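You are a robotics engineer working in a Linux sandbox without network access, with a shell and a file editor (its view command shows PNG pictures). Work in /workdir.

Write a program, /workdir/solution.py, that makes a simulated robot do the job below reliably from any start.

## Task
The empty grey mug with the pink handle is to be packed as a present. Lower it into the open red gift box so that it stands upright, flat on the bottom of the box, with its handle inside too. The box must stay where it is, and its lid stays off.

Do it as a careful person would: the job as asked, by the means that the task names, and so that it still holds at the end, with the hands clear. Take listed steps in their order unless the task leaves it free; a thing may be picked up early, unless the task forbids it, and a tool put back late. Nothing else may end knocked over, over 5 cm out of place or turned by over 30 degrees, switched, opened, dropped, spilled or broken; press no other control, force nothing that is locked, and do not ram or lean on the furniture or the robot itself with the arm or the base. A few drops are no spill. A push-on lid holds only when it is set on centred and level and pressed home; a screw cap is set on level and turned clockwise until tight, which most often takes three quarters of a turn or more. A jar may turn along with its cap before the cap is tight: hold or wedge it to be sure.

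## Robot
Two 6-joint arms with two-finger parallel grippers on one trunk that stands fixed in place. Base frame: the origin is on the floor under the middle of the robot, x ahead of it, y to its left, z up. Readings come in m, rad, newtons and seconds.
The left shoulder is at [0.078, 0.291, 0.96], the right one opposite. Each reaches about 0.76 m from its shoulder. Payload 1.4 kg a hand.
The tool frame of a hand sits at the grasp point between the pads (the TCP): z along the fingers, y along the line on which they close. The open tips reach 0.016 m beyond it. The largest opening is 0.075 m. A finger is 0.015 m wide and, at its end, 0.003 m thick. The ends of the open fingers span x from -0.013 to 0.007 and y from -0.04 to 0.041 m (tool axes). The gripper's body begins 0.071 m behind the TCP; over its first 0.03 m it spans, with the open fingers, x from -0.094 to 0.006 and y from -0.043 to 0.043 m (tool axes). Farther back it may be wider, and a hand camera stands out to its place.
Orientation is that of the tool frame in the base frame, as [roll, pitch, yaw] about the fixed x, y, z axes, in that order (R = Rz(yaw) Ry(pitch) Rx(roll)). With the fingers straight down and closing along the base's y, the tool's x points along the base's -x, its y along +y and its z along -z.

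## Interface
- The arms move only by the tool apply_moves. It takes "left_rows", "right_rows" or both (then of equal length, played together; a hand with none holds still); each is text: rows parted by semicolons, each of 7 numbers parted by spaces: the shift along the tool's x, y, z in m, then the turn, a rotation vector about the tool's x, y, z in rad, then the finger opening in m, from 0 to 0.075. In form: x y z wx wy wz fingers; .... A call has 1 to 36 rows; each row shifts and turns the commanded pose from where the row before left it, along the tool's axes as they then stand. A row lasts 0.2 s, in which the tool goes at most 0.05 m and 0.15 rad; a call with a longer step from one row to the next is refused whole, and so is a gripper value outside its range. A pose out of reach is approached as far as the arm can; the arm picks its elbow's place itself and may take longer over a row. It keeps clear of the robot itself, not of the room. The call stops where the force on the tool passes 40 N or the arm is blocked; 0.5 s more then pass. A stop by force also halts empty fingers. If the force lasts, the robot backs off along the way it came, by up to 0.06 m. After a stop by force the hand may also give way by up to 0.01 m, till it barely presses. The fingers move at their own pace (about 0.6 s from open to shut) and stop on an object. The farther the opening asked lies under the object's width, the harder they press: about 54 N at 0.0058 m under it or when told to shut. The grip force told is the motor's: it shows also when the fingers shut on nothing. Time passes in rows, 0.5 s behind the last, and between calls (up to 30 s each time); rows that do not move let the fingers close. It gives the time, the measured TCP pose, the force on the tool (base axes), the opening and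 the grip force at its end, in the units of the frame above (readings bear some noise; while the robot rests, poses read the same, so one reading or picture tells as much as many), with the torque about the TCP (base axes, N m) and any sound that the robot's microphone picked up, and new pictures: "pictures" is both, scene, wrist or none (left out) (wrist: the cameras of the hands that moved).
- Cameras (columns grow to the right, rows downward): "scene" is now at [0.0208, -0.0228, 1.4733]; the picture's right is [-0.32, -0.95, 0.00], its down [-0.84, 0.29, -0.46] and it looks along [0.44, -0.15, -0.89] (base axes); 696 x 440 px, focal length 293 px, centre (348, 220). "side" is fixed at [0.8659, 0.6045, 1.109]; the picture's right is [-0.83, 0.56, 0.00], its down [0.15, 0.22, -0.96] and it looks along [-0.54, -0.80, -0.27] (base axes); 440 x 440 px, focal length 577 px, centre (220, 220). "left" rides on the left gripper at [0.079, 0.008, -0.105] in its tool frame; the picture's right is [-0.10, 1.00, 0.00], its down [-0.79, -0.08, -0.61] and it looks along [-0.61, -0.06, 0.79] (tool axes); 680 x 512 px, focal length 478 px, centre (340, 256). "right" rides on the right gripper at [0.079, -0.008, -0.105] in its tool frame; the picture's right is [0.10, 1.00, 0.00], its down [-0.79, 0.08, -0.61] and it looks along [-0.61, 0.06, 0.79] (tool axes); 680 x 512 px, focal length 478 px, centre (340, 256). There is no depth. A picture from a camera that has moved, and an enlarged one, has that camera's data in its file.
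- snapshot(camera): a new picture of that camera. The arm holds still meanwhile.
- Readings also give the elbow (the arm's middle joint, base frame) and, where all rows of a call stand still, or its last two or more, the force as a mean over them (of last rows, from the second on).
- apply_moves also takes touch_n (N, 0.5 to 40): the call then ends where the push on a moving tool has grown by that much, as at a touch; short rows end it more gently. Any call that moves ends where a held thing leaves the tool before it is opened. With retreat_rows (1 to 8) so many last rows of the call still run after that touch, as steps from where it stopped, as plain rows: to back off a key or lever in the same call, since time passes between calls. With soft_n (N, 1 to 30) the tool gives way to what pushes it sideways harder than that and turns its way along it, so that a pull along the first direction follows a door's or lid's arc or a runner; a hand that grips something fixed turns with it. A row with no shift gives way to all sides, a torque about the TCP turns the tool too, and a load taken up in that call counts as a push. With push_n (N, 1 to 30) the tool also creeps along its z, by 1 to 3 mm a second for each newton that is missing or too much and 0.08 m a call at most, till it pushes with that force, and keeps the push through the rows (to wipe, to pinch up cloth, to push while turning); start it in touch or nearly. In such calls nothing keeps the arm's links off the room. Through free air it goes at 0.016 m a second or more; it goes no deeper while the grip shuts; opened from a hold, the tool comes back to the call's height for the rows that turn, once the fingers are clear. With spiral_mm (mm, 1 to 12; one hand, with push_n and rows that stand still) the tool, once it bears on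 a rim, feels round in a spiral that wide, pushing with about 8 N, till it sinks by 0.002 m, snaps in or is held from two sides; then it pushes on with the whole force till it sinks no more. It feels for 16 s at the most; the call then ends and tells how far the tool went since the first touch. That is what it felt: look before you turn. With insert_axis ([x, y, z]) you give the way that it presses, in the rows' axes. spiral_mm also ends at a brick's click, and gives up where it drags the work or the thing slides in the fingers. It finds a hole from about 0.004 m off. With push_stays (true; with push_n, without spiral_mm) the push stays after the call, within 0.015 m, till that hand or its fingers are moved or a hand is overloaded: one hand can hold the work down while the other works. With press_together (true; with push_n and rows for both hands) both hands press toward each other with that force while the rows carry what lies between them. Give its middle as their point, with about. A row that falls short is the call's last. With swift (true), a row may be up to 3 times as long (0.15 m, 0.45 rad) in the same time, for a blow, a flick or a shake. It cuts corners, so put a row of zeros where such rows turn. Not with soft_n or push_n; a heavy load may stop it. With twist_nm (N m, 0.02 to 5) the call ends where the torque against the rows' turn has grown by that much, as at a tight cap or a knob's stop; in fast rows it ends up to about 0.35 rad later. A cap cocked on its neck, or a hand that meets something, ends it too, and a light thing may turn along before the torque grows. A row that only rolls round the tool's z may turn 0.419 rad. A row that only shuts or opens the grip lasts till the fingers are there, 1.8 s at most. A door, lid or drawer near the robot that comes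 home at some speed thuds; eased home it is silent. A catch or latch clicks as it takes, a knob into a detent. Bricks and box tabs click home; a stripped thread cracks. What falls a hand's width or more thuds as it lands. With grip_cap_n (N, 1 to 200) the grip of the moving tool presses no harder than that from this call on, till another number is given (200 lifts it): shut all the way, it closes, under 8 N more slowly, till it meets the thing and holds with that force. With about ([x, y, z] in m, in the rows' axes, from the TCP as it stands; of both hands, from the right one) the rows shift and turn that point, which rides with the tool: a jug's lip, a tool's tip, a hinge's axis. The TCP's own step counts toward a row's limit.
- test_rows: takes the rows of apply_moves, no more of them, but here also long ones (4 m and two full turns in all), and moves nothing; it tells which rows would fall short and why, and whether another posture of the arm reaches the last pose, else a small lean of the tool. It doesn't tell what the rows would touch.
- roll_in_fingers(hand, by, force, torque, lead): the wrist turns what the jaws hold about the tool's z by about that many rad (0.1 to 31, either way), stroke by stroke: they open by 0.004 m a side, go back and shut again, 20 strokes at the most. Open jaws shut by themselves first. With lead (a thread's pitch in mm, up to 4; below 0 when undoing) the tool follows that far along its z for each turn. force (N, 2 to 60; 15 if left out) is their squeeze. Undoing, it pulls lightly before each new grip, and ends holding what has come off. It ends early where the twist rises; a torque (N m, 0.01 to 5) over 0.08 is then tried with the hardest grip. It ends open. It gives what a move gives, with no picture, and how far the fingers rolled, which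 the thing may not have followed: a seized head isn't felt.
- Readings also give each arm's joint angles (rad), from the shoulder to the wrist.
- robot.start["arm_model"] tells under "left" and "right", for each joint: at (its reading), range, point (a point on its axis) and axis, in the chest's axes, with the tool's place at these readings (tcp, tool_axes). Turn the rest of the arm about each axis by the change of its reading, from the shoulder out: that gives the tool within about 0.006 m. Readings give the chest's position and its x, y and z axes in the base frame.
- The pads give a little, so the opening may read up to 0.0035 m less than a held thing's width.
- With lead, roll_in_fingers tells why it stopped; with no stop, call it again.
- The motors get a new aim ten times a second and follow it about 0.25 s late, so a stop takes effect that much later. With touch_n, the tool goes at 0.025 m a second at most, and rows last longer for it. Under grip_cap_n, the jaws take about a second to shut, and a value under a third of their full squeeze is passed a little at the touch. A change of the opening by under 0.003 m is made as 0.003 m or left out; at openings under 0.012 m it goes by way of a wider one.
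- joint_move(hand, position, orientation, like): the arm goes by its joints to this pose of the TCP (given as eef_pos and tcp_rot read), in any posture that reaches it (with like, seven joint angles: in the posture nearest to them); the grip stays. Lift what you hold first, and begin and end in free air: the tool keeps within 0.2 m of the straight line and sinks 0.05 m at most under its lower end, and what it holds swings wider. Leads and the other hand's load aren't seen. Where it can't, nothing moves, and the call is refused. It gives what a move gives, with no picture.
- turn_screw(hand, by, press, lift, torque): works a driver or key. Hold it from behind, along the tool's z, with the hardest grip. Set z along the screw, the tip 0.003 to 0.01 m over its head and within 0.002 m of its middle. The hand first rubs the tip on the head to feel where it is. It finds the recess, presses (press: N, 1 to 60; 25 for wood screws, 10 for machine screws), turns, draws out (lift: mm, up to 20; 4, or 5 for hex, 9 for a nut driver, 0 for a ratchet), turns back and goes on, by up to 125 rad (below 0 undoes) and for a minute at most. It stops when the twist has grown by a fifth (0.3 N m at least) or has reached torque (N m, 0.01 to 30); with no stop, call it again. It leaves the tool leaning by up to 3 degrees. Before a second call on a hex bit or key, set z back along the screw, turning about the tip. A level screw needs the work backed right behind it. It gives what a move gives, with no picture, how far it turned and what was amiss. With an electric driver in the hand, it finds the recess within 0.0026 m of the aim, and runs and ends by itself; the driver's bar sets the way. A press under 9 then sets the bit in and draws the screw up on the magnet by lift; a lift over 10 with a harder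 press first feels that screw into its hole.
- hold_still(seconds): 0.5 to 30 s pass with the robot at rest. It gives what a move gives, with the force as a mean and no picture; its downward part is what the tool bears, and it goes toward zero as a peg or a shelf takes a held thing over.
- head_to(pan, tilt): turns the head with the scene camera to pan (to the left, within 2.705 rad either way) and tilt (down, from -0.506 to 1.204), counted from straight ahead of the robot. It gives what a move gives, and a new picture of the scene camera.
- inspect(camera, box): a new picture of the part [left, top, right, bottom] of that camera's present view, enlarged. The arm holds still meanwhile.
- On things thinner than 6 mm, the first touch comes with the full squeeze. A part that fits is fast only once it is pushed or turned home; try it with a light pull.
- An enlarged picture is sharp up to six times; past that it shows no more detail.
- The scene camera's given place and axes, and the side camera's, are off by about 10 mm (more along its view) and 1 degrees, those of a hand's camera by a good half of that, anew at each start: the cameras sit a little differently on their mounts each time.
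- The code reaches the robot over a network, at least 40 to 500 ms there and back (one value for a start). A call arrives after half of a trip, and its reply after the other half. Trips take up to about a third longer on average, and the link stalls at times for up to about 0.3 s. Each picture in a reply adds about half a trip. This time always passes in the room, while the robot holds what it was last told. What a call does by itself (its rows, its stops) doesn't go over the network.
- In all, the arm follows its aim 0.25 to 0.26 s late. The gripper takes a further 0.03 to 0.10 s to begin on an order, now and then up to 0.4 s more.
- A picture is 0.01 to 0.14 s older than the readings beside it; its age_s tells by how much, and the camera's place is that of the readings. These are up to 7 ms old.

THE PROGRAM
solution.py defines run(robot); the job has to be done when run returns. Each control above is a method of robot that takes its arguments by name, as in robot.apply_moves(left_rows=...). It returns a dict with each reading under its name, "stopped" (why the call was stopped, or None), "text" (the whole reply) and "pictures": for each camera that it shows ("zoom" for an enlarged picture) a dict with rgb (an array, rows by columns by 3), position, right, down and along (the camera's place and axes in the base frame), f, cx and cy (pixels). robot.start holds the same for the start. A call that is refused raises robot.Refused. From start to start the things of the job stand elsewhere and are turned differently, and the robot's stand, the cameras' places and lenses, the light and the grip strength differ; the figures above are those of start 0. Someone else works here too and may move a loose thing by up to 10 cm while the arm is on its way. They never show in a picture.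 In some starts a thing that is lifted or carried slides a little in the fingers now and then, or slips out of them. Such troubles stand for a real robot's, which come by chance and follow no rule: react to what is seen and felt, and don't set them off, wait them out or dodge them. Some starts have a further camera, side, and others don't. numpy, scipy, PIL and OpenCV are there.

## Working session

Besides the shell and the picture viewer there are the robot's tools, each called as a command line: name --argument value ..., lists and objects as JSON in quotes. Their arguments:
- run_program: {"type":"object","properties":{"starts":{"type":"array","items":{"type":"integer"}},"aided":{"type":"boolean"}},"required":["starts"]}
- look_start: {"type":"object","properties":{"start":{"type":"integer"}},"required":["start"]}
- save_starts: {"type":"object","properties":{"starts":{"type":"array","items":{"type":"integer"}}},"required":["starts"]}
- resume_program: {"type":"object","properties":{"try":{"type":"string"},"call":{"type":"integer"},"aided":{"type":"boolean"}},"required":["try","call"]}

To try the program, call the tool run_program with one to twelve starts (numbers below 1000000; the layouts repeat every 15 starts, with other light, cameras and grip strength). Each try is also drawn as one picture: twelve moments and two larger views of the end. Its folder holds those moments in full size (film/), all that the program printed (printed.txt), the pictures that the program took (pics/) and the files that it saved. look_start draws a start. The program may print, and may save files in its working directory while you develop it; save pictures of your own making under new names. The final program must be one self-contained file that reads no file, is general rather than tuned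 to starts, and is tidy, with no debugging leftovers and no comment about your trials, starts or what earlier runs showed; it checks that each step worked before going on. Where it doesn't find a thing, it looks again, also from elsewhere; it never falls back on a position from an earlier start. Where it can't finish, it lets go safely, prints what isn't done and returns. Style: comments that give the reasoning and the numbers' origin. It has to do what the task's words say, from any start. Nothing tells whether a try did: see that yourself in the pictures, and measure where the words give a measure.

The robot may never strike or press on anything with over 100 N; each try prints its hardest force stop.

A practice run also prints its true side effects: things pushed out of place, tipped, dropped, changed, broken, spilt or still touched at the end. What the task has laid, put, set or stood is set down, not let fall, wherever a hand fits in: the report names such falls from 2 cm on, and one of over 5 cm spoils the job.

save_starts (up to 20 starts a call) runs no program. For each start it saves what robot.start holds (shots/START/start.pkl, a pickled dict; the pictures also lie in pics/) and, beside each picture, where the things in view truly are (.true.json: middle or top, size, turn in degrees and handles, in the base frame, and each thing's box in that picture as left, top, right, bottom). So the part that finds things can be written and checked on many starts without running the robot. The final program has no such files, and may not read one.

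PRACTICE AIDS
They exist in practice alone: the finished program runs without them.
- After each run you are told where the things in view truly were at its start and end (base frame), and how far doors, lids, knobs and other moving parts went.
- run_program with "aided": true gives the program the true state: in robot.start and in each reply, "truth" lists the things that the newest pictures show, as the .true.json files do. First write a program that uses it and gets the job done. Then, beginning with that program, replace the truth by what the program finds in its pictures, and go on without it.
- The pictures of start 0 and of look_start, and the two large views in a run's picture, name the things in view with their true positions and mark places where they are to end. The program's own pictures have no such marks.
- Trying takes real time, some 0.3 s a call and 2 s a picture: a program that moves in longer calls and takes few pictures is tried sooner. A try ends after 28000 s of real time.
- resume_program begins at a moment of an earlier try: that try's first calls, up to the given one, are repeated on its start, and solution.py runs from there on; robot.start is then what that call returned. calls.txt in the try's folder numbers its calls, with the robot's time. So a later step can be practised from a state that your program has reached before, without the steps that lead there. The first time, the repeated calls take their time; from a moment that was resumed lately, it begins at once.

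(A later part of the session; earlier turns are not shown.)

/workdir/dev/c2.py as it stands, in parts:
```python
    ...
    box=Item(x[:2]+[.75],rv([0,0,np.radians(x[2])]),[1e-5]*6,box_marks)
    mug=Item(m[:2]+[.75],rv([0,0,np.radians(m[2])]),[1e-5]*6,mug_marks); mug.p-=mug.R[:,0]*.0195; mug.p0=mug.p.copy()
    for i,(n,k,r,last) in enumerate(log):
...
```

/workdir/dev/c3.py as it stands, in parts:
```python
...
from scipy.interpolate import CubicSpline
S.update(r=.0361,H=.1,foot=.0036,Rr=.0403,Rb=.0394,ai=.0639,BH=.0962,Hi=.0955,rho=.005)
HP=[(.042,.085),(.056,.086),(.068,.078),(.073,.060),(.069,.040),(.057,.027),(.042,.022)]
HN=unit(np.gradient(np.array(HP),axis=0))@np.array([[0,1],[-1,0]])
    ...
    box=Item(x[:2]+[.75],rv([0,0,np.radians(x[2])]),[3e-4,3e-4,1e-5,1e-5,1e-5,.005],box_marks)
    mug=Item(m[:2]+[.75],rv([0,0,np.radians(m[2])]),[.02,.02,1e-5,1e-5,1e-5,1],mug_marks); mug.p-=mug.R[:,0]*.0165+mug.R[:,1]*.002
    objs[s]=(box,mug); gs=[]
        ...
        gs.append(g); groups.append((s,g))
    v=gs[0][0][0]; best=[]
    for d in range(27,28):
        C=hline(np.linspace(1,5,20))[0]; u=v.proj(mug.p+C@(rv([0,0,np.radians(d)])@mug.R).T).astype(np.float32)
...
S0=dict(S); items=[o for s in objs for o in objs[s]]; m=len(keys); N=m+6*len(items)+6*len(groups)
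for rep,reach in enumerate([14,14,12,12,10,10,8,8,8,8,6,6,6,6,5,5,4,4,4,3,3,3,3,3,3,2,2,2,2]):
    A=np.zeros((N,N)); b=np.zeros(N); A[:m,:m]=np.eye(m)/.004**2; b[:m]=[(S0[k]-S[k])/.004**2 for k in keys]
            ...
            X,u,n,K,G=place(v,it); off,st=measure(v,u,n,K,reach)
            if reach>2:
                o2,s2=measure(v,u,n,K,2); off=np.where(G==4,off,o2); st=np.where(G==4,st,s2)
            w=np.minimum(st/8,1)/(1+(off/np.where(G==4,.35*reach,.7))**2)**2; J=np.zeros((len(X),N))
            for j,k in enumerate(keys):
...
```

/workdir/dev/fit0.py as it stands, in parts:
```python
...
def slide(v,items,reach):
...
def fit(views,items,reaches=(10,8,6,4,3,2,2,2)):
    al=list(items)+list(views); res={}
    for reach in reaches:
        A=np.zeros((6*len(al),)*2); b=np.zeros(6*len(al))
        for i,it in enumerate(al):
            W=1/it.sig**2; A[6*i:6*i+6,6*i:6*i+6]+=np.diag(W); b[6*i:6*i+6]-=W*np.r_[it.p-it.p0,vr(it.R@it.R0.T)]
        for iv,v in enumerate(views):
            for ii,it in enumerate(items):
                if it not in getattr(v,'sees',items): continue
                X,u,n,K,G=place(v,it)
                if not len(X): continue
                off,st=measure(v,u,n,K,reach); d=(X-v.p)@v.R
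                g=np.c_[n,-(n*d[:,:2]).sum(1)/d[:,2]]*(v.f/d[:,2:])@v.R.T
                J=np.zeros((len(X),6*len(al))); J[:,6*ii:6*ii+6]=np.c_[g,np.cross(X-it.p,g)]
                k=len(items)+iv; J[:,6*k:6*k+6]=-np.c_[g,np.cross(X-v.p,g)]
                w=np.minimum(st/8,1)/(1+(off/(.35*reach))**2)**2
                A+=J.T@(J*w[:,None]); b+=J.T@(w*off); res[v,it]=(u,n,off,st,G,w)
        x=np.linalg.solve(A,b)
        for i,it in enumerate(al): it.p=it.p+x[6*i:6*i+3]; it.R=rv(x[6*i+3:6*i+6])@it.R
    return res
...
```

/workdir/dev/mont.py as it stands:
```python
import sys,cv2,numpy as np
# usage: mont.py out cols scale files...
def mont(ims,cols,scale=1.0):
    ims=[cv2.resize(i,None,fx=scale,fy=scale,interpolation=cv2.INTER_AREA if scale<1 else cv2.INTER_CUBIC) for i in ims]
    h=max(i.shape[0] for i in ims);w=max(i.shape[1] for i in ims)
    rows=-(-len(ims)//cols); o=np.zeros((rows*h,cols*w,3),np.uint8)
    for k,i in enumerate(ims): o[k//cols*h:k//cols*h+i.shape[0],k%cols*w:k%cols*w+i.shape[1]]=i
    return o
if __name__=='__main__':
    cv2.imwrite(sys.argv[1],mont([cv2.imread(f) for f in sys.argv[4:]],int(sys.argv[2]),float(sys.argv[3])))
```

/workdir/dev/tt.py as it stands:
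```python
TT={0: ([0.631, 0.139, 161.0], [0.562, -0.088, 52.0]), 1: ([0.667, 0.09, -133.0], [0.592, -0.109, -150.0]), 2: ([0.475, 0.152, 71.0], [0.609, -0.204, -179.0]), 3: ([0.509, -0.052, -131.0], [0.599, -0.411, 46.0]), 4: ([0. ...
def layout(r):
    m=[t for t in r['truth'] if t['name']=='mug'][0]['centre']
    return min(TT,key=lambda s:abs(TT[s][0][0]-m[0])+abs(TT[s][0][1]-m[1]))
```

View /workdir/pics/a.png

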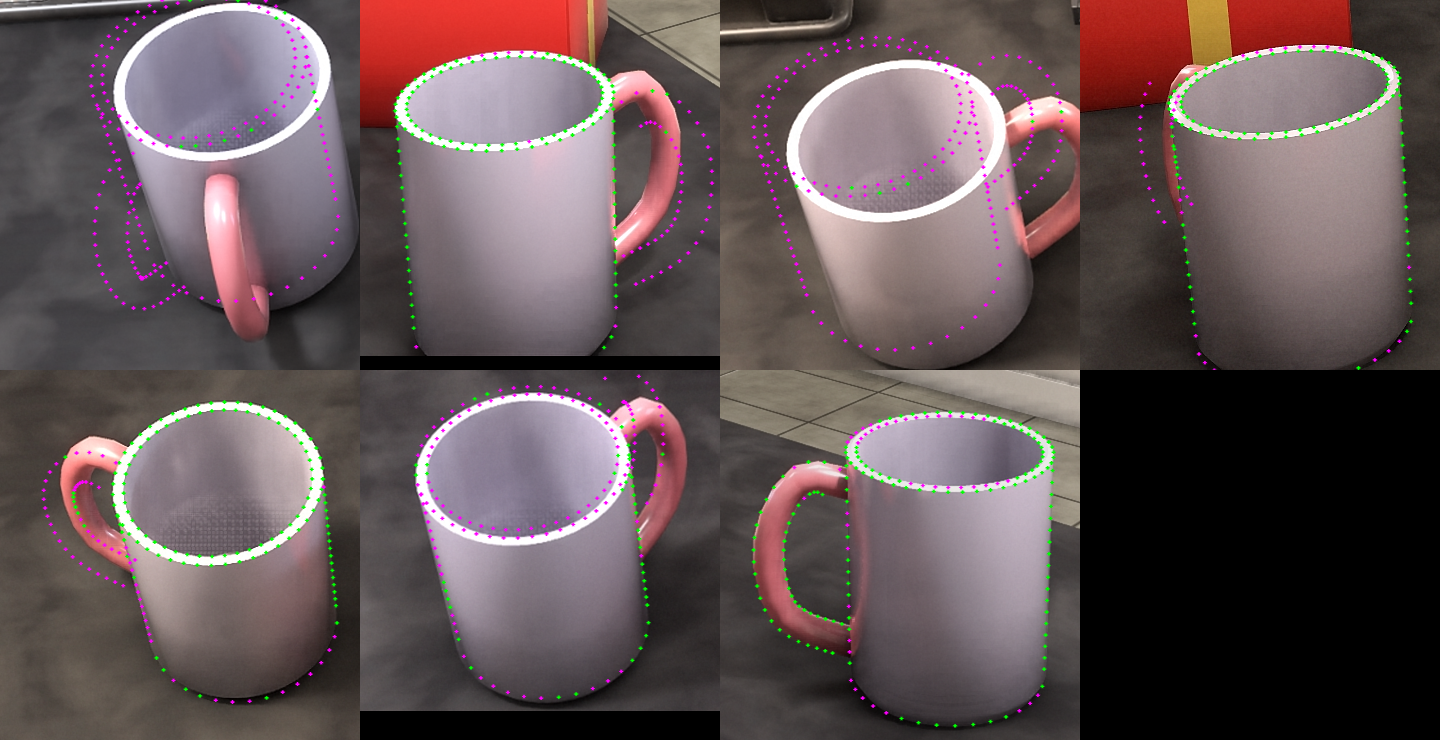

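```bash
cd /workdir; python3 - <<'E'
s=open('dev/c3.py').read()
s=s.replace("""    v=gs[0][0][0]; best=[]
    for d in range(27,28):""","""    v=gs[0][0][0]; vb=gs[0][1][0]; mp=v.R.T@(mug.p-v.p); Q=vb.p+vb.R@mp; v.p=vb.p.copy(); v.R=vb.R.copy()
    mug.p=v.p+(Q-v.p)*(.75-v.p[2])/(Q[2]-v.p[2]); sg=v.sig; v.sig=np.full(6,1e-6); mug.p0=mug.p.copy(); fit([v],[mug]); v.sig=sg
    mug.p0=np.array(m[:2]+[.75]); print('mug',(mug.p-mug.p0)@mug.R0)
    if s!=8:
        w=gs[1][0][0]; w.p=gs[1][1][0].p.copy(); w.R=gs[1][1][0].R.copy(); aim(w,*slide(w,[mug],70)); sg=mug.sig; mug.sig=np.full(6,1e-6); p0=mug.p0; mug.p0=mug.p.copy(); fit([w],[mug]); mug.sig=sg; mug.p0=p0
    best=[]
    for d in range(-60,61,2):""")
s=s.replace("mug.p-=mug.R[:,0]*.0165+mug.R[:,1]*.002","mug.p-=mug.R[:,0]*.0195").replace("[.02,.02,1e-5,1e-5,1e-5,1]","[.05,.05,1e-5,1e-5,1e-5,1]")
s=s.replace("HP=[(.042,.085),(.056,.086),(.068,.078),(.073,.060),(.069,.040),(.057,.027),(.042,.022)]","HP=[(.042,.085),(.056,.087),(.0685,.078),(.072,.060),(.067,.040),(.055,.029),(.042,.023)]").replace("rho=.005","rho=.0057")
s=s.replace("[14,14,12,12,10,10,8,8,8,8,6,6,6,6,5,5,4,4,4,3,3,3,3,3,3,2,2,2,2]","[10,10,8,8,8,8,6,6,6,6,5,5,4,4,4,3,3,3,3,3,3,2,2,2,2]")
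s=s.replace("if reach>2:","if False:").replace("np.where(G==4,.35*reach,.7)","(.35*reach)")
open('dev/c3.py','w').write(s)
E
python3 dev/c3.py
```

```text
mug [-0.0404 -0.0192 -0.    ]
0 (np.float32(75.2829), 30)
mug [-0.0413  0.0164 -0.    ]
6 (np.float32(42.00576), -32)
mug [-0.0063 -0.0003  0.    ]
8 (np.float32(12.656118), 24)
mug [-0.0047  0.0279  0.    ]
10 (np.float32(81.353485), 16)
{'R': 40.31, 'r': 36.34, 'H': 102.48, 'foot': 9.15, 'Rr': 40.56, 'Rb': 39.28, 'a': 64.54, 'ai': 64.04, 'BH': 96.22, 'Hi': 95.45, 'rho': 6.0, 'h0': -2.24, 'h1': 3.4, 'h2': -1.01, 'h3': -0.94, 'h4': -0.3, 'h5': 1.47, 'h6': 3.82}
[0.1515 0.1276 0.4562 0.3865 0.1413 0.1547 0.2111 0.213  0.3375 0.349  0.0618 1.3747 0.4691 0.3511 0.3341 0.4021 0.4482 0.9854]
[[0.0423, 0.0828], [0.0569, 0.0903], [0.0676, 0.0775], [0.0711, 0.06], [0.0667, 0.0401], [0.0558, 0.0278], [0.0436, 0.0195]]
0 [-19.3021  -8.3834  -0.    ] [ 0.      0.     29.6516] [-0.0398  0.0066  0.    ]
6 [-30.1517   4.398    0.0003] [ -0.       0.     -29.5091] [-0.0496  0.0107 -0.0003]
8 [-21.1947  -0.0855   0.0001] [ 0.0002 -0.     89.9824] [ 0.0164  0.0081 -0.0001]
10 [-16.1663  -0.8164  -0.0003] [ 0.      0.     19.4046] [ 0.026  -0.0151  0.0003]
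0 [ 5.3 -4.4 -9.4] [0.1731 0.4076 0.4687]
0 [ 7.6  3.1 -3.3] [-0.8063  0.1288 -0.6183]
6 [ 6.7  5.5 -5.2] [-1.241  -0.2376  0.4436]
6 [ 3.5 -3.3 -3.2] [-0.3852 -0.096  -0.6685]
8 [-10.   -5.   14.5] [-0.2937  0.5994 -0.1853]
10 [ -0.8   4.8 -12.1] [ 0.2849  0.7052 -0.5198]
10 [-0.1  4.3  7.1] [ 0.1457 -0.4764 -0.0072]
```

View /workdir/pics/a.png

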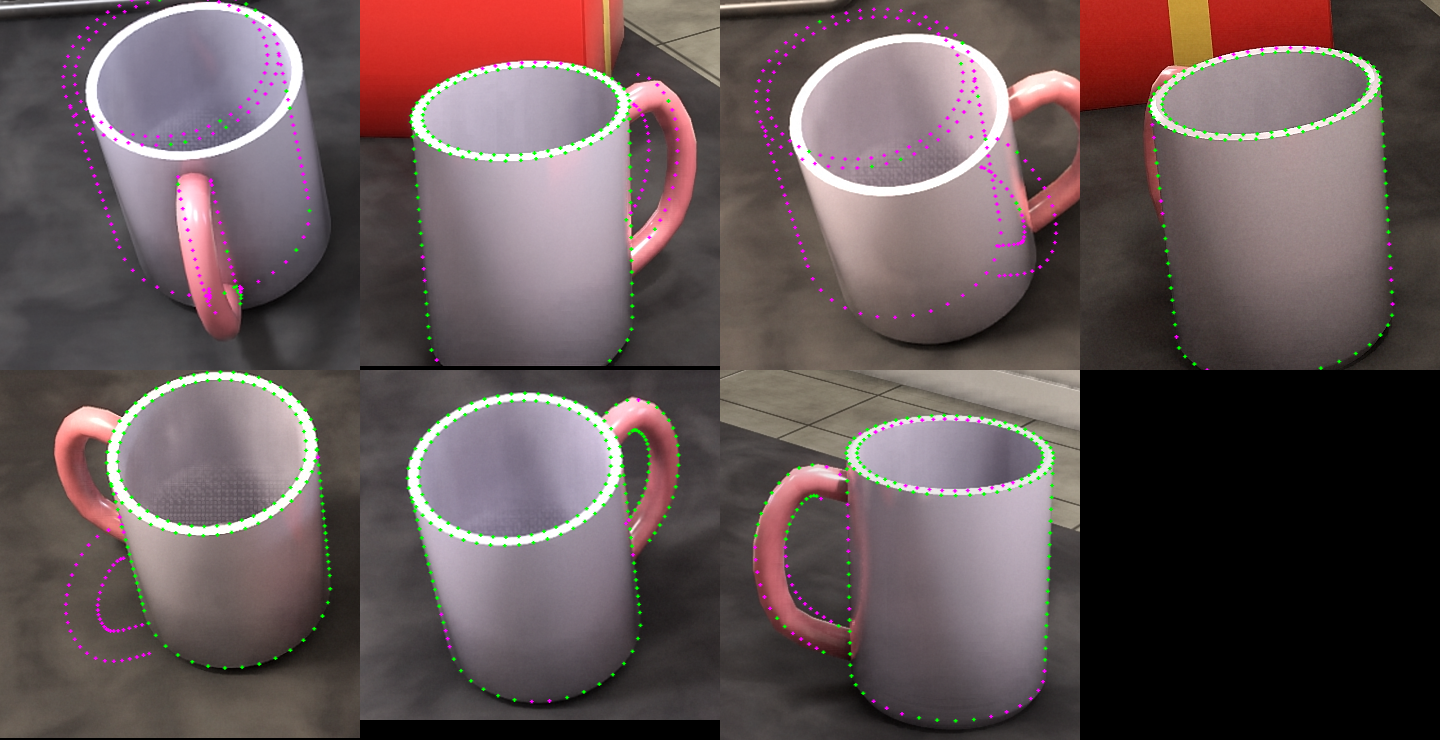

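```bash
cd /workdir; python3 - <<'E'
import cv2,numpy as np,sys
sys.path.insert(0,'dev'); from mont import mont
ims=[]
for f,x0 in(('023',150),('023',450),('028',300)):
    im=cv2.imread(f'runs/002_start0/pics/{f}_right.png')[150:330,x0:x0+140]
    im=cv2.resize((255*(im/255.)**.6).astype(np.uint8),None,fx=3.5,fy=3.5,interpolation=cv2.INTER_CUBIC)
    im[::70,::4]=(0,255,255); im[::4,::70]=(0,255,255); ims.append(im)
cv2.imwrite('pics/a.png',mont(ims,3))
E
```

```text
(no output)
```

View /workdir/pics/a.png

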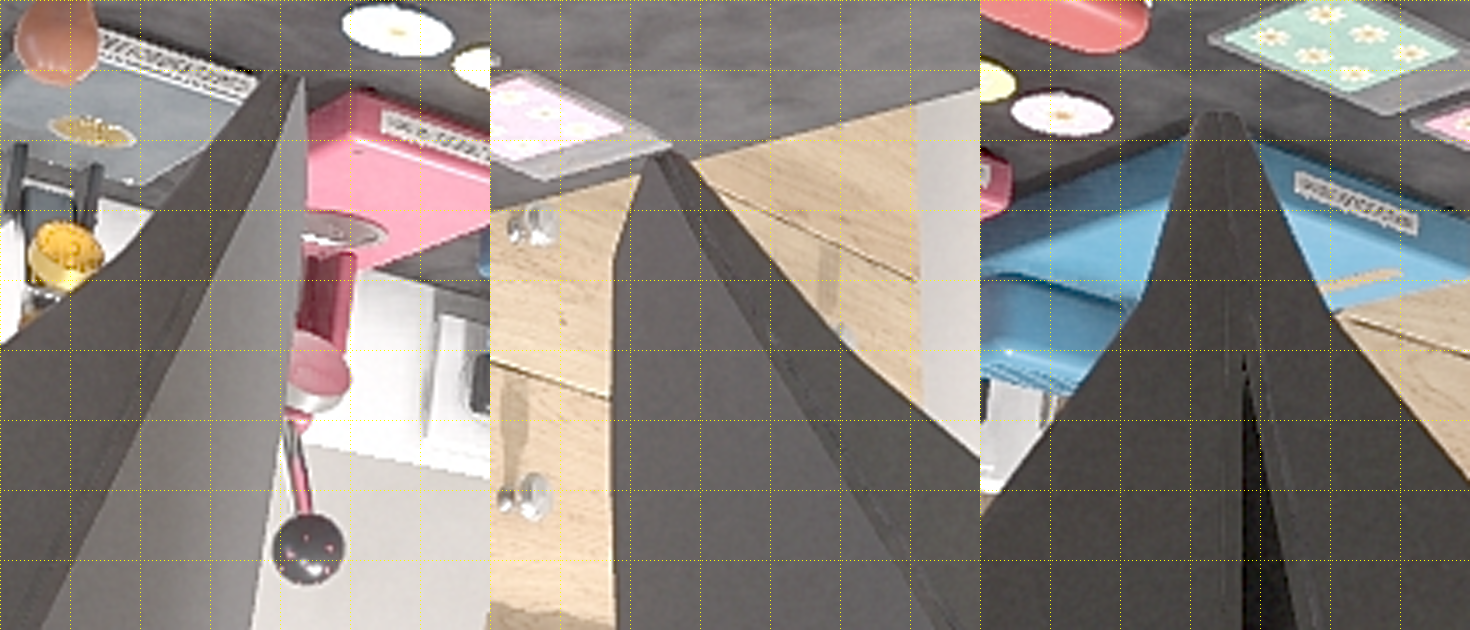

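```bash
cd /workdir; python3 - <<'E'
import sys,pickle; sys.path.insert(0,'dev')
from fit0 import *
from scipy.optimize import least_squares
d=pickle.load(open('shots/0/start.pkl','rb'))
for h in('left','right'):
    c=d['pictures'][h]; p=np.array(d[h+'_eef_pos']); R=Rot.from_euler('xyz',d[h+'_tcp_rot']).as_matrix()
    Rc=R.T@np.array([c['right'],c['down'],c['along']]).T; pc=R.T@(c['position']-p); print(h,pc,Rc.T)
ray=lambda u:Rc@np.r_[(np.array(u)-[340,256])/478,1]
def pr(P,c): q=(P-c)@Rc; return q[:2]/q[2]*478+[340,256]
f=lambda c:np.r_[pr(np.array([.003,-.0375,.016]),c)-[235.7,172.9],pr(np.array([.003,.0375,.016]),c)-[498.6,195.1],pr(np.array([.003,0,.016]),c)-[368.6,183]]
o=least_squares(f,pc); c=o.x; print('cam',c,c-pc,o.fun)
def on(u,ax,v): r=ray(u); return c+r*(v-c[ax])/r[ax]
print('face',on((160,330),1,-.0375),on((580,330),1,.0375))
print('innerL',[on(u,1,-.0375) for u in[(236.6,172.3),(237.4,207.1),(233.4,250),(227.7,290),(221.4,330)]])
print('innerR',[on(u,1,.0375) for u in[(495.7,194.3),(485.7,222.9),(484.6,264.3),(486.3,330)]])
for x in(.003,):
  print('outL',[on(u,0,x) for u in[(230.9,170.6),(210,192.9),(190,216.3),(170,232.9),(150,248.6)]])
  print('outR',[on(u,0,x) for u in[(502.9,192.9),(530,225.7),(552.9,250),(590,280)]])
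  print('closed',[on(u,0,x) for u in[(362.9,182),(374.3,182),(347.1,234.3),(398.6,235.7),(300,297.1),(441.4,287),(250,380),(525,400)]])
E
```

```text
left [ 0.0796  0.0079 -0.1045] [[-0.0985  0.9952  0.0002]
 [-0.7872 -0.0778 -0.6116]
 [-0.6087 -0.0605  0.7911]]
right [ 0.0791 -0.0075 -0.1049] [[ 0.0969  0.9953  0.0017]
 [-0.7874  0.0777 -0.6116]
 [-0.6089  0.0579  0.7912]]
cam [ 0.0685 -0.0144 -0.1036] [-0.0106 -0.007   0.0013] [-0.1812 -0.7447 -0.2592 -0.0368  0.4393  0.7931]
face [ 0.0104 -0.0375 -0.0509] [ 0.0063  0.0375 -0.04  ]
innerL [array([ 0.0021, -0.0375,  0.0175]), array([-0.0089, -0.0375,  0.0167]), array([-0.0182, -0.0375,  0.008 ]), array([-0.0246, -0.0375, -0.0024]), array([-0.0299, -0.0375, -0.0129])]
innerR [array([0.0021, 0.0375, 0.018 ]), array([-0.0081,  0.0375,  0.0181]), array([-0.017 ,  0.0375,  0.009 ]), array([-0.0287,  0.0375, -0.0069])]
outL [array([ 0.003 , -0.0389,  0.0166]), array([ 0.003 , -0.0419,  0.0038]), array([ 0.003 , -0.0442, -0.0075]), array([ 0.003 , -0.0469, -0.0148]), array([ 0.003 , -0.0494, -0.0211])]
outR [array([0.003 , 0.0392, 0.0175]), array([0.003 , 0.042 , 0.0009]), array([ 0.003 ,  0.0445, -0.0094]), array([ 0.003 ,  0.0494, -0.0202])]
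closed [array([ 0.003 , -0.0017,  0.0167]), array([0.003 , 0.0016, 0.0173]), array([ 0.003 , -0.0065, -0.0098]), array([ 0.003 ,  0.0061, -0.0086]), array([ 0.003 , -0.0162, -0.0329]), array([ 0.003 ,  0.0136, -0.0266]), array([ 0.003 , -0.023 , -0.0538]), array([ 0.003 ,  0.0233, -0.0544])]
```

```bash
mkdir -p /workdir/src; cd /workdir; cat > src/10_head.py <<'E'
"""Pack the grey mug into the open red gift box."""
import itertools

import cv2
import numpy as np
from scipy.interpolate import CubicSpline
from scipy.spatial import ConvexHull
from scipy.spatial.transform import Rotation

# ---------------------------------------------------------------------------
# Shapes, in m, measured on the things themselves.  The origin of mug and box is
# the middle of the foot, z is up, and the mug's handle points along its x.
# ---------------------------------------------------------------------------
TABLE_Z = 0.75                      # a first guess; the fit may move it
MUG_H, MUG_R, MUG_BORE = 0.100, 0.0403, 0.0363
MUG_FOOT_R, MUG_FOOT_Z = 0.0393, 0.0037     # where the wall rounds into the foot
HANDLE_PATH = [(0.042, 0.084), (0.056, 0.087), (0.068, 0.078), (0.072, 0.060),
               (0.067, 0.040), (0.055, 0.028), (0.042, 0.022)]  # the tube's middle (x, z)
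HANDLE_TUBE = 0.0058                # the tube's radius
BOX_H, BOX_OUT = 0.0962, 0.0645     # height and half width of the red outside
BOX_LINING = 0.0639                 # half width of the white lining at the rim
BOX_ROOM, BOX_FLOOR = 0.062, 0.004  # half width of the free room, height of its floor

UP = np.array([0.0, 0.0, 1.0])
DEG = np.pi / 180
FIXED = 1e-6                        # the doubt of what a fit must leave alone


def turn(vector):
    return Rotation.from_rotvec(vector).as_matrix()


def turn_vector(R):
    return Rotation.from_matrix(R).as_rotvec()


def unit(v):
    return v / np.maximum(np.linalg.norm(v, axis=-1, keepdims=True), 1e-12)


def heading(angle):
    """The level unit vector(s) at this angle from x."""
    return np.stack([np.cos(angle), np.sin(angle), np.zeros_like(angle, float)], -1)


def wrap(angle):
    return (angle + np.pi) % (2 * np.pi) - np.pi


class Pose:
    """A place p and axes R (as columns)."""

    def __init__(self, p, R):
        self.p, self.R = np.array(p, float), np.array(R, float)

    def __matmul__(self, other):
        return Pose(self.p + self.R @ other.p, self.R @ other.R)

    def inv(self):
        return Pose(-self.p @ self.R, self.R.T)

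    def outward(self, points):
        return self.p + np.asarray(points) @ self.R.T

    def inward(self, points):
        return (np.asarray(points) - self.p) @ self.R

    def shifted(self, by):
        return Pose(self.p + by, self.R)

    @property
    def yaw(self):
        return np.arctan2(self.R[1, 0], self.R[0, 0])

    @property
    def lean(self):
        return np.arccos(np.clip(self.R[2, 2], -1, 1))


def upright(p, yaw):
    return Pose(p, turn(yaw * UP))


E
cat > src/20_vision.py <<'E'
# ---------------------------------------------------------------------------
# Seeing.  There is no depth and no camera is quite where it is said to be, so
# edge models of known size are fitted to the pictures, together with the
# cameras' own poses.  A model is a set of marks: a point on an edge, the edge's
# direction, the side on which a colour channel is higher, and that channel.
# ---------------------------------------------------------------------------
LIGHT, WHITE, RED, PINK, EITHER = range(5)      # EITHER: an edge of unknown sign


def join(parts):
    return [np.concatenate(column) for column in zip(*parts)]


def line_marks(a, b, side, channel, count):
    a, b = np.array(a, float), np.array(b, float)
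    share = (np.arange(count)[:, None] + 0.5) / count
    return (a + share * (b - a), np.tile(unit(b - a), (count, 1)),
            np.tile(np.array(side, float), (count, 1)), np.full(count, channel))


def arc_marks(radius, z, angles, outward, upward, channel):
    out = heading(angles)
    return (radius * out + z * UP, np.cross(UP, out), outward * out + upward * UP,
            np.full(len(angles), channel))


def solid(points):
    """The planes of the convex solid round these points."""
    return np.unique(ConvexHull(points).equations.round(9), axis=0)


def block(xs, ys, zs):
    return np.array(list(itertools.product(xs, ys, zs)), float)


def blocked(planes, points, eye):
    """Which of the points does the solid hide from the eye?"""
    start = points @ planes[:, :3].T + planes[:, 3]
    rate = (eye - points) @ planes[:, :3].T
    share = -start / np.where(abs(rate) < 1e-12, 1e-12, rate)
    enters = np.where(rate <= -1e-12, share, 0).max(1)
    leaves = np.where(rate > -1e-12, share, 1).min(1)
    return np.maximum(enters, 0) < np.minimum(leaves, 1)


def handle_line(steps):
    spline = CubicSpline(np.arange(len(HANDLE_PATH)), [(x, 0, z) for x, z in HANDLE_PATH])
    return spline(steps), unit(spline(steps, 1))


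MUG_SOLID = solid([MUG_R * 1.03 * heading(a) + z * UP
                   for a in np.arange(0, 360, 15) * DEG for z in (0, MUG_H + 0.001)])
BOX_SOLIDS = [solid(block((BOX_ROOM, BOX_OUT + 0.001), (-BOX_OUT, BOX_OUT), (0, BOX_H + 0.001))
                    @ turn(k * 90 * DEG * UP)) for k in range(4)]


def body_marks(eye):
    """The mug without its handle: both edges of the bright rim, the flanks and the foot."""
    ring = np.arange(48) * np.pi / 24
    facing = np.arctan2(eye[1], eye[0])
    half = np.arccos(min(MUG_R / np.hypot(eye[0], eye[1]), 1))
    parts = [arc_marks(MUG_R, MUG_H, ring, -1, 0, LIGHT),
             arc_marks(MUG_BORE, MUG_H, ring, 1, 0, LIGHT),
             arc_marks(MUG_FOOT_R, MUG_FOOT_Z, facing + np.linspace(-0.9, 0.9, 14) * half, 0, 1, EITHER)]
    for out in heading(facing + np.array([-half, half])):
        parts.append(line_marks(MUG_FOOT_R * out + 0.008 * UP, MUG_R * out + (MUG_H - 0.004) * UP,
                                -out, EITHER, 20))
    return join(parts)


def handle_marks(eye):
    middle, along = handle_line(np.linspace(0.4, 5.6, 18))
    across = unit(np.cross(along, eye - middle))
    marks = join([(middle + side * HANDLE_TUBE * across, along, -side * across, np.full(len(middle), PINK))
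                  for side in (-1, 1)])
    free = ~blocked(MUG_SOLID, marks[0], eye)
    return [column[free] for column in marks]


def mug_marks(eye):
    return join([body_marks(eye), handle_marks(eye)])


def box_marks(eye):
    """The white lining's rim, and the outline of the red walls that face the eye."""
    parts = []
    for k in range(4):
        out, along = heading(k * 90 * DEG), heading((k + 1) * 90 * DEG)
        faces = eye @ out > BOX_OUT
        parts.append(line_marks(BOX_LINING * (out - 0.94 * along) + BOX_H * UP,
                                BOX_LINING * (out + 0.94 * along) + BOX_H * UP, -out, WHITE, 20))
        if faces:
            parts.append(line_marks(BOX_OUT * (out - 0.9 * along), BOX_OUT * (out + 0.9 * along), UP, RED, 10))
        if faces != (eye @ along > BOX_OUT):
            corner = BOX_OUT * (out + along)
            parts.append(line_marks(corner + 0.006 * UP, corner + (BOX_H - 0.006) * UP,
                                    -along if faces else -out, RED, 12))
    return join(parts)


# A finger's outline in the tool frame as (x, thickness beyond its pad, z): the
# back of the edge that faces the hand's camera, and the far edge of the pad.
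FINGER_BACK = [(0.003, 0.0016, 0.017), (0.003, 0.0067, -0.009), (0.003, 0.012, -0.021)]
FINGER_EDGE = [(0.002, 0, 0.0178), (-0.0085, 0, 0.0174), (-0.0176, 0, 0.0085), (-0.029, 0, -0.009)]


def finger_marks(opening):
    parts = []
    for side, path in itertools.product((-1, 1), (FINGER_BACK, FINGER_EDGE)):
        path = (np.array(path) + (0, opening / 2, 0)) * (1, side, 1)
        parts += [line_marks(a, b, (0, 1, 0), EITHER, 10) for a, b in zip(path, path[1:])]
    return join(parts)


def hand_solids(opening):
    """Fingers, palm and wrist in the tool frame, a little oversize: what they hide is ignored."""
    finger = np.vstack([block((-0.013, 0.006), (-0.002, 0.005), (0.02,)),
                        block((-0.095, 0.011), (-0.002, 0.027), (-0.06,))]) + (0, opening / 2, 0)
    return [solid(finger), solid(finger * (1, -1, 1)),
            solid(block((-0.097, 0.012), (-0.055, 0.055), (-0.1, -0.055))),
            solid(block((-0.08, -0.006), (-0.037, 0.037), (-0.28, -0.1)))]


class Body(Pose):
    """A pose for the fit to find.  It is expected where it is first put, give or take
    `doubt`: three shifts (m) and three turns (rad), in the base axes."""

    def __init__(self, pose, doubt, marks=None, solids=()):
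        super().__init__(pose.p, pose.R)
        self.expected = Pose(pose.p, pose.R)
        self.doubt = np.array(doubt, float)
        self.marks, self.solids = marks, solids

    def put(self, pose):
        self.p, self.R = pose.p.copy(), pose.R.copy()

    def pose(self):
        return Pose(self.p, self.R)


def doubt(metres, radians):
    return [metres] * 3 + [radians] * 3


def standing(across, height, yaw):
    """The doubt of a thing that stands on the table."""
    return [across, across, height, FIXED, FIXED, yaw]


def mug_body(pose, doubts):
    return Body(pose, doubts, mug_marks, [MUG_SOLID])


def box_body(pose, doubts):
    return Body(pose, doubts, box_marks, BOX_SOLIDS)


class Picture:
    def __init__(self, data):
        self.rgb, self.f = data["rgb"], data["f"]
        self.centre = np.array([data["cx"], data["cy"]]) - 0.5      # as array indices
        self.size = np.array(self.rgb.shape[1::-1])
        axes = np.array([data["right"], data["down"], data["along"]]).T
        self.told = Pose(data["position"], Rotation.from_matrix(axes).as_matrix())
        r, g, b = cv2.split(cv2.GaussianBlur(self.rgb.astype(np.float32), (0, 0), 0.8))
        # Red card, yellow ribbon and black table all lack blue, so blue marks the white lining.
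        self.channels = [(r + g + b) / 3, b, r - b, r - g, b]

    def project(self, eye, points):
        local = eye.inward(points)
        return self.f * local[..., :2] / np.maximum(local[..., 2:], 1e-3) + self.centre

    def holds(self, pixels, margin=3):
        return ((pixels > margin) & (pixels < self.size - 1 - margin)).all(-1)


def look_up(image, pixels):
    flat = np.round(pixels).astype(int)
    return image[np.clip(flat[..., 1], 0, image.shape[0] - 1), np.clip(flat[..., 0], 0, image.shape[1] - 1)]


class Camera(Body):
    """One viewpoint with its pictures.  `screens` are (pose, solids) that stand in its view;
    `own` are solids in the camera's frame that ride with it."""

    def __init__(self, pose, doubts, pictures, screens=(), own=()):
        super().__init__(pose, doubts)
        self.pictures, self.screens = list(pictures), list(screens)
        self.own = own


def visible_marks(camera, picture, thing, others):
    """The thing's marks in this picture: points, pixels, normals (to the high side), channels."""
    points, along, side, channel = thing.marks(thing.inward(camera.p))
    points = thing.outward(points)
    pixels = picture.project(camera, points)
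    keep = picture.holds(pixels) & (camera.inward(points)[:, 2] > 0.03)
    screens = camera.screens + [(other, other.solids) for other in others if other is not thing]
    if camera.own:
        screens.append((camera @ camera.own[0], camera.own[1]))
    for pose, solids in screens:
        local, eye = pose.inward(points), pose.inward(camera.p)
        for planes in solids:
            keep &= ~blocked(planes, local, eye)
    tangent = unit(picture.project(camera, points + 1e-4 * along @ thing.R.T) - pixels)
    normal = np.stack([-tangent[:, 1], tangent[:, 0]], 1)
    high = picture.project(camera, points + 1e-4 * side @ thing.R.T) - pixels
    normal *= np.where((high * normal).sum(1) < 0, -1, 1)[:, None]
    return points[keep], pixels[keep], normal[keep], channel[keep]


def find_edges(picture, pixels, normal, channel, reach):
    """For each mark the offset (px) along its normal to the likeliest edge within `reach`,
    and that edge's slope in grey levels a pixel (0 where there is none)."""
    steps = np.arange(-np.ceil(reach) - 1, np.ceil(reach) + 1.01, 0.5)
    tangent = np.stack([-normal[:, 1], normal[:, 0]], 1)
    grid = (pixels[:, None, None] + steps[:, None, None] * normal[:, None, None]
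            + np.array([-1.5, 0, 1.5])[:, None] * tangent[:, None, None]).astype(np.float32)
    profile = np.zeros((len(pixels), len(steps)), np.float32)
    for c in np.unique(channel):
        rows = channel == c
        read = cv2.remap(picture.channels[c], grid[rows].reshape(rows.sum(), -1, 2), None,
                         cv2.INTER_LINEAR, borderMode=cv2.BORDER_REPLICATE)
        profile[rows] = read.reshape(rows.sum(), -1, 3).mean(2)
    slope = profile[:, 2:] - profile[:, :-2]
    slope[channel == EITHER] = abs(slope[channel == EITHER])
    before, here, after, steps = slope[:, :-2], slope[:, 1:-1], slope[:, 2:], steps[2:-2]
    peak = (here >= before) & (here > after) & (here > 2.0)         # 2 levels: above the grain
    merit = np.where(peak, np.sqrt(abs(here)) * np.exp(-0.5 * (steps / reach) ** 2), 0)
    at = np.arange(len(pixels)), merit.argmax(1)
    between = 0.25 * (before[at] - after[at]) / np.minimum(before[at] - 2 * here[at] + after[at], -1e-6)
    found = merit[at] > 0
    return np.where(found, steps[at[1]] + between, 0), np.where(found, here[at], 0)


def pixels_per_metre(camera, picture, thing):
    return picture.f / max(camera.inward(thing.outward(0.07 * UP))[2], 0.05)


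NARROWING = (0.006, 0.005, 0.004, 0.003, 0.002, 0.0015, 0.0012, 0.0012)


def fit(cameras, things, reaches=NARROWING):
    """Gauss-Newton on all poses at once, seeking edges ever nearer (m) to the model.
    Returns each body's covariance."""
    bodies = list(things) + list(cameras)
    slots = [slice(6 * i, 6 * i + 6) for i in range(len(bodies))]
    for reach in reaches:
        A = np.diag(np.concatenate([body.doubt for body in bodies]) ** -2.0)
        b = -A @ np.concatenate([np.r_[body.p - body.expected.p, turn_vector(body.R @ body.expected.R.T)]
                                 for body in bodies])
        for (i, thing), (k, camera) in itertools.product(enumerate(things), enumerate(cameras, len(things))):
            for picture in camera.pictures:
                points, pixels, normal, channel = visible_marks(camera, picture, thing, things)
                if not len(points):
                    continue
                scale = pixels_per_metre(camera, picture, thing)
                window = max(reach * scale, 2.0)
                offset, slope = find_edges(picture, pixels, normal, channel, window)
                # An edge is trusted to 1 px or 0.5 mm; faint and stray ones count less.
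                weight = (np.minimum(slope / 8, 1) / (1 + (offset / (0.4 * window)) ** 2) ** 2
                          / max(1.0, 0.0005 * scale) ** 2)
                local = camera.inward(points)
                pull = (np.c_[normal, -(normal * local[:, :2]).sum(1) / local[:, 2]]
                        * (picture.f / local[:, 2:])) @ camera.R.T
                J = np.zeros((len(points), len(b)))
                J[:, slots[i]] = np.c_[pull, np.cross(points - thing.p, pull)]
                J[:, slots[k]] = -np.c_[pull, np.cross(points - camera.p, pull)]
                A += J.T @ (J * weight[:, None])
                b += J.T @ (weight * offset)
        step = np.linalg.solve(A, b)
        for body, slot in zip(bodies, slots):
            body.put(Pose(body.p + step[slot][:3], turn(step[slot][3:]) @ body.R))
    covariance = np.linalg.inv(A)
    for body, slot in zip(bodies, slots):
        body.covariance = covariance[slot, slot]


def agreement(camera, thing, others=(), only=None):
    """The share and the number of the thing's visible marks that lie on an edge."""
    hits = []
    for picture in camera.pictures:
        _, pixels, normal, channel = visible_marks(camera, picture, thing, others)
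        keep = np.ones(len(pixels), bool) if only is None else channel == only
        if keep.any():
            window = max(0.0009 * pixels_per_metre(camera, picture, thing), 1.5)
            offset, slope = find_edges(picture, pixels[keep], normal[keep], channel[keep], window)
            hits += list((slope > 3) & (abs(offset) <= window))
    return (np.mean(hits) if hits else 0.0), int(np.sum(hits))


def lock_on(camera, thing, mover, reach, depths=(0,), rolls=(0,), others=()):
    """Slide the thing's outline over the first picture, by up to `reach` m, at several
    distances and rolls about the line of sight, and put `mover` (the camera or the thing)
    where the outline lies best on edges."""
    picture = camera.pictures[0]
    scale = pixels_per_metre(camera, picture, thing)
    shrink = max(1.0, 0.001 * scale)                # one cell is a millimetre or a pixel
    cells = int(reach * scale / shrink) + 1
    slopes = []
    for channel in picture.channels:
        small = cv2.resize(channel, None, fx=1 / shrink, fy=1 / shrink, interpolation=cv2.INTER_AREA)
        slopes.append([np.pad(part, cells + 1) for part in np.gradient(cv2.GaussianBlur(small, (0, 0), 1.2))])
    start, middle = thing.pose(), thing.outward(0.07 * UP)
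    sight = unit(middle - camera.p)
    best, best_pose = -1, start
    for depth, roll in itertools.product(depths, rolls):
        R = turn(roll * sight)
        thing.put(Pose(middle + depth * sight + R @ (start.p - middle), R @ start.R))
        _, pixels, normal, channel = visible_marks(camera, picture, thing, others)
        score = np.zeros((2 * cells + 1,) * 2, np.float32)
        for (x, y), (nx, ny), c in zip(np.round((pixels + 0.5) / shrink + 0.5).astype(int), normal, channel):
            part = np.s_[y:y + 2 * cells + 1, x:x + 2 * cells + 1]
            slope = slopes[c][1][part] * np.float32(nx) + slopes[c][0][part] * np.float32(ny)
            score += np.clip(0.5 * abs(slope) if c == EITHER else slope, 0, 5)
        merit = score.max() / (len(pixels) + 20)    # 20: a handful of marks proves little
        if merit > best:
            shift = (np.array(np.unravel_index(score.argmax(), score.shape))[::-1] - cells) * shrink
            seen = unit(camera.R @ np.r_[(picture.project(camera, middle) + shift - picture.centre) / picture.f, 1])
            swing = turn(np.cross(sight, seen))
            best, best_pose = merit, Pose(camera.p + swing @ (thing.p - camera.p), swing @ thing.R)
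    if mover is thing:
        thing.put(best_pose)
    else:
        thing.put(start)
        camera.put(start @ best_pose.inv() @ camera)


def sweep_table(camera, picture, height, step, score_of, count, apart):
    """The best few places on the table ahead (x, y, angle) for a score of many places."""
    xs, ys = np.meshgrid(np.arange(0.3, 0.9, step), np.arange(-0.8, 0.8, step))
    places = np.stack([xs.ravel(), ys.ravel(), np.full(xs.size, height)], 1)
    places = places[picture.holds(picture.project(camera, places + 0.05 * UP), 8)]
    if not len(places):
        return []
    score, angle = score_of(places)
    found = []
    while len(found) < count and score.max() > 0:
        i = score.argmax()
        found.append((upright(places[i], angle[i]), score[i]))
        score[np.linalg.norm(places - places[i], axis=1) < apart] = 0
    return found


def box_guesses(camera, picture, height):
    """Places where red walls stand round a pale opening."""
    r, g, b = cv2.split(picture.rgb.astype(np.float32) + 4)
    red = ((r > 1.7 * b) & (r > 1.5 * g) & (r > 45)).astype(np.float32)
    pale = ((np.minimum(g, b) > 0.55 * r) & (b > 60)).astype(np.float32)

    def score_of(places):
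        scores = []
        yaws = np.arange(0, 90, 10) * DEG
        for yaw in yaws:
            R = turn(yaw * UP)
            opening = block((-0.052, 0, 0.052), (-0.052, 0, 0.052), (BOX_H,)) @ R.T
            inside = look_up(pale, picture.project(camera, places[:, None] + opening)).mean(1)
            walls, weights = 0, 1e-9
            for k in range(4):
                face = block((BOX_OUT,), (-0.052, -0.025, 0.025, 0.052), (0.02, 0.05, 0.085))
                face = face @ turn((yaw + k * 90 * DEG) * UP).T
                weight = np.maximum(unit(camera.p - places) @ heading(yaw + k * 90 * DEG) - 0.1, 0)
                walls = walls + weight * look_up(red, picture.project(camera, places[:, None] + face)).mean(1)
                weights = weights + weight
            scores.append(inside * walls / weights)
        return np.max(scores, 0) - 0.3, yaws[np.argmax(scores, 0)]

    return [pose for pose, _ in sweep_table(camera, picture, height, 0.008, score_of, 3, 0.06)]


def mug_guesses(camera, picture, height):
    """Places where a grey shape of the mug's size is lighter than the table all round."""
    r, g, b = cv2.split(cv2.GaussianBlur(picture.rgb.astype(np.float32), (0, 0), 0.7) + 8)
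    grey = (np.maximum(np.maximum(r, g), b) < 1.45 * np.minimum(np.minimum(r, g), b)).astype(np.float32)
    level = np.log(b)

    def score_of(places):
        facing = np.arctan2(camera.p[1] - places[:, 1], camera.p[0] - places[:, 0])
        # The outline as (angle from the camera's side, height): far rim, flanks, foot.
        outline = ([(a, MUG_H) for a in range(90, 271, 20)] + [(a, 0.012) for a in range(-60, 61, 30)]
                   + [(a, z) for a in (-90, 90) for z in (0.02, 0.04, 0.06, 0.08)])
        angles, heights = np.array(outline).T
        out, base = heading(facing[:, None] + angles * DEG), places[:, None] + heights[:, None] * UP
        inner = picture.project(camera, base + (MUG_R - 0.005) * out)
        outer = picture.project(camera, base + (MUG_R + 0.012) * out)
        contrast = np.clip((look_up(level, inner) - look_up(level, outer)) / 0.4, -0.5, 1)
        filled = picture.project(camera, base + 0.5 * MUG_R * out)
        score = (contrast * look_up(grey, inner)).mean(1) * look_up(grey, filled).mean(1)
        return score - 0.2, np.zeros(len(places))

    return [pose for pose, _ in sweep_table(camera, picture, height, 0.005, score_of, 5, 0.04)]


def handle_yaw(cameras, mug, others=()):
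    """The turn of the mug about its axis that puts the handle on pink, and how many points
    of the handle's middle line then lie on pink."""
    middle, along = handle_line(np.linspace(0.5, 5.5, 24))
    turns = np.arange(-180, 180, 3) * DEG
    points = mug.outward(np.array([middle @ turn(a * UP).T for a in turns]))
    merit, hits = np.zeros(len(turns)), np.zeros(len(turns))
    for camera in cameras:
        flat = points.reshape(-1, 3)
        shown = ~blocked(MUG_SOLID, mug.inward(flat), mug.inward(camera.p))
        for pose, solids in camera.screens + [(other, other.solids) for other in others]:
            for planes in solids:
                shown &= ~blocked(planes, pose.inward(flat), pose.inward(camera.p))
        for picture in camera.pictures:
            r, g, b = cv2.split(cv2.GaussianBlur(picture.rgb.astype(np.float32), (0, 0), 1.5) + 4)
            # The handle has 1.3 to 2.5 times as much red as green, the red card more, grey less.
            pink = np.clip((r / g - 1.2) / 0.25, 0, 1) * np.clip((3.2 - r / g) / 0.6, 0, 1) * (b > 0.7 * g)
            pixels = picture.project(camera, points)
            counts = shown.reshape(len(turns), -1) & picture.holds(pixels)
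            value = look_up(pink, pixels)
            merit += (counts * (value - 0.5)).sum(1)
            hits += (counts * value).sum(1)
    best = np.convolve(np.r_[merit[-1], merit, merit[0]], np.ones(3), "valid").argmax()
    return turns[best], hits[best]


E
cat > dev/load.py <<'E'
import glob,sys,pickle,json
sys.path.insert(0,'/workdir/dev')
for _f in sorted(glob.glob('/workdir/src/*.py')): exec(compile(open(_f).read(),_f,'exec'))
from tt import TT
from mont import mont
np.set_printoptions(precision=4, suppress=True, linewidth=170)
def draw(cam,things,pic=None,crop=None):
    pic=pic or cam.pictures[0]; im=pic.rgb[...,::-1].copy(); al=[]
    for t in things:
        _,u,n,K=visible_marks(cam,pic,t,things)
        if not len(u): continue
        w=max(0.0009*pixels_per_metre(cam,pic,t),1.5); off,st=find_edges(pic,u,n,K,w); al.append(u)
        for p,o,s in zip(u,off,st): cv2.circle(im,tuple(np.round(p*8).astype(int)),10,(0,255,0) if s>3 and abs(o)<=w else (255,0,255),-1,cv2.LINE_AA,3)
    if crop and al:
        u=np.vstack(al); a=np.maximum(u.min(0)-crop,0).astype(int); b=(u.max(0)+crop).astype(int); im=im[a[1]:b[1],a[0]:b[0]]
    return im
def tool(r,h): return Pose(r[h+'_eef_pos'],Rotation.from_euler('xyz',r[h+'_tcp_rot']).as_matrix())
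E
cat > dev/c4.py <<'E'
exec(open('dev/load.py').read())
import time
ims=[];D={'left':[],'right':[]}
for s in range(15):
    d=pickle.load(open(f'shots/{s}/start.pkl','rb'))
    for h in('left','right'):
        pic=Picture(d['pictures'][h]); m=tool(d,h).inv()@pic.told
        cam=Camera(m,doubt(.006,.01),[pic]); w=d[h+'_grip_width']
        # pivot of lock_on is 0.07 up the thing's z
        f=Body(Pose(-0.07*UP,np.eye(3)),doubt(FIXED,FIXED),lambda e:(lambda M:[M[0]+0.07*UP]+M[1:])(finger_marks(w)))
        t=time.time(); lock_on(cam,f,cam,0.018,np.arange(-12,13,4)*.001); fit([cam],[f],(.003,.002,.002,.001,.001,.0006,.0006)); a=agreement(cam,f)
        dp=cam.outward(m.inward(0.017*UP))-0.017*UP
        print(s,h,np.round(dp*1e3,1),np.round(turn_vector(cam.R@m.R.T)/DEG,1),'%.2f'%a[0],'%.1fs'%(time.time()-t),end=' | ' if h=='left' else '\n')
        if a[0]>.6: D[h].append(np.r_[dp*1e3,turn_vector(cam.R@m.R.T)/DEG])
        if h=='right' and s<12: ims.append(draw(cam,[f],crop=20))
for h in D: print(h,len(D[h]),np.mean(D[h],0),np.std(D[h],0))
cv2.imwrite('pics/a.png',mont(ims,3,.9))
E
python3 dev/c4.py
```

```text
0 left [ -9.7 -18.7  -5.1] [ 0.3 -0.2  0.3] 0.24 0.0s | 0 right [-10.7  -6.9   0.5] [ 0.1 -0.6  0.1] 0.96 0.0s
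1 left [-6.8  1.6  9.3] [ 0.  -0.2  0. ] 0.72 0.0s | 1 right [-13.1  -3.    2.7] [ 0.4 -0.4 -0.1] 0.87 0.0s
2 left [-1.1  2.9  3.3] [ 0.3 -0.2 -0.3] 0.90 0.0s | 2 right [-2.2  0.6 -3. ] [-0.3 -0.4  0.2] 0.67 0.0s
3 left [-9.1  3.9  2.5] [-0.2 -0.3  0. ] 0.92 0.0s | 3 right [-10.3   5.7   3.8] [-0.1 -0.5 -0.1] 0.94 0.0s
4 left [-8.   3.8  5.4] [ 0.2 -0.4 -0.2] 0.89 0.0s | 4 right [-2.6  2.7 -0.2] [-0.5 -0.2  0.3] 0.95 0.0s
5 left [0.4 3.4 1.9] [-0.3 -0.2  0.1] 0.94 0.0s | 5 right [-0.6  0.4 -1.4] [ 0.1 -0.3  0. ] 0.94 0.0s
6 left [-5.1 -1.7  2.6] [ 0.1 -0.2 -0.1] 0.94 0.0s | 6 right [-8.7 -1.   1.1] [-0.1 -0.4  0.2] 1.00 0.0s
7 left [-6.3 -2.7 -1.3] [ 0.2 -0.1 -0.1] 0.76 0.0s | 7 right [ 19.7 -13.1   2.9] [0.4 0.3 0. ] 0.44 0.0s
8 left [-0.   1.1  0.2] [ 0.3 -0.1 -0.2] 0.52 0.0s | 8 right [-3.4  0.4 -6.4] [-0.1 -0.5 -0. ] 0.99 0.0s
9 left [ 0.9 -1.2 -7.8] [ 0.1 -0.4  0.1] 0.84 0.0s | 9 right [-5.8  3.2 -5.8] [-0.2 -0.5  0.1] 0.99 0.0s
10 left [-0.4 -7.8  0.3] [ 0.1 -0.3  0.4] 0.97 0.0s | 10 right [ 3.9  1.4 -9.4] [-0.3 -0.1  0.4] 0.94 0.0s
11 left [-8.   1.6  2.6] [ 0.3 -0.4 -0.4] 0.99 0.0s | 11 right [-4.6 -4.9  5.7] [ 0.1 -0.3  0.2] 0.93 0.0s
12 left [-3.6 -0.4 -1.1] [ 0.5 -0.3 -0.3] 0.91 0.0s | 12 right [-2.9 -1.7  5.6] [-0.3 -0.2  0.1] 0.97 0.0s
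13 left [-4.5  1.8 -6.9] [ 0.2 -0.5 -0.2] 0.87 0.0s | 13 right [-4.2  1.4  3.6] [ 0.3 -0.2 -0.3] 0.63 0.0s
14 left [ 2.5 -8.2  3.5] [ 0.  -0.1  0.2] 0.93 0.0s | 14 right [-8.1  0.8  7.2] [ 0.1 -0.3 -0. ] 0.84 0.0s
left 13 [-3.778  -0.2244  1.0971  0.1164 -0.2693 -0.0556] [3.7113 3.8849 4.4504 0.1901 0.1203 0.201 ]
right 14 [-5.248  -0.065   0.2865 -0.0588 -0.3442  0.0888] [4.3843 3.1595 4.8106 0.2361 0.1303 0.1766]
```

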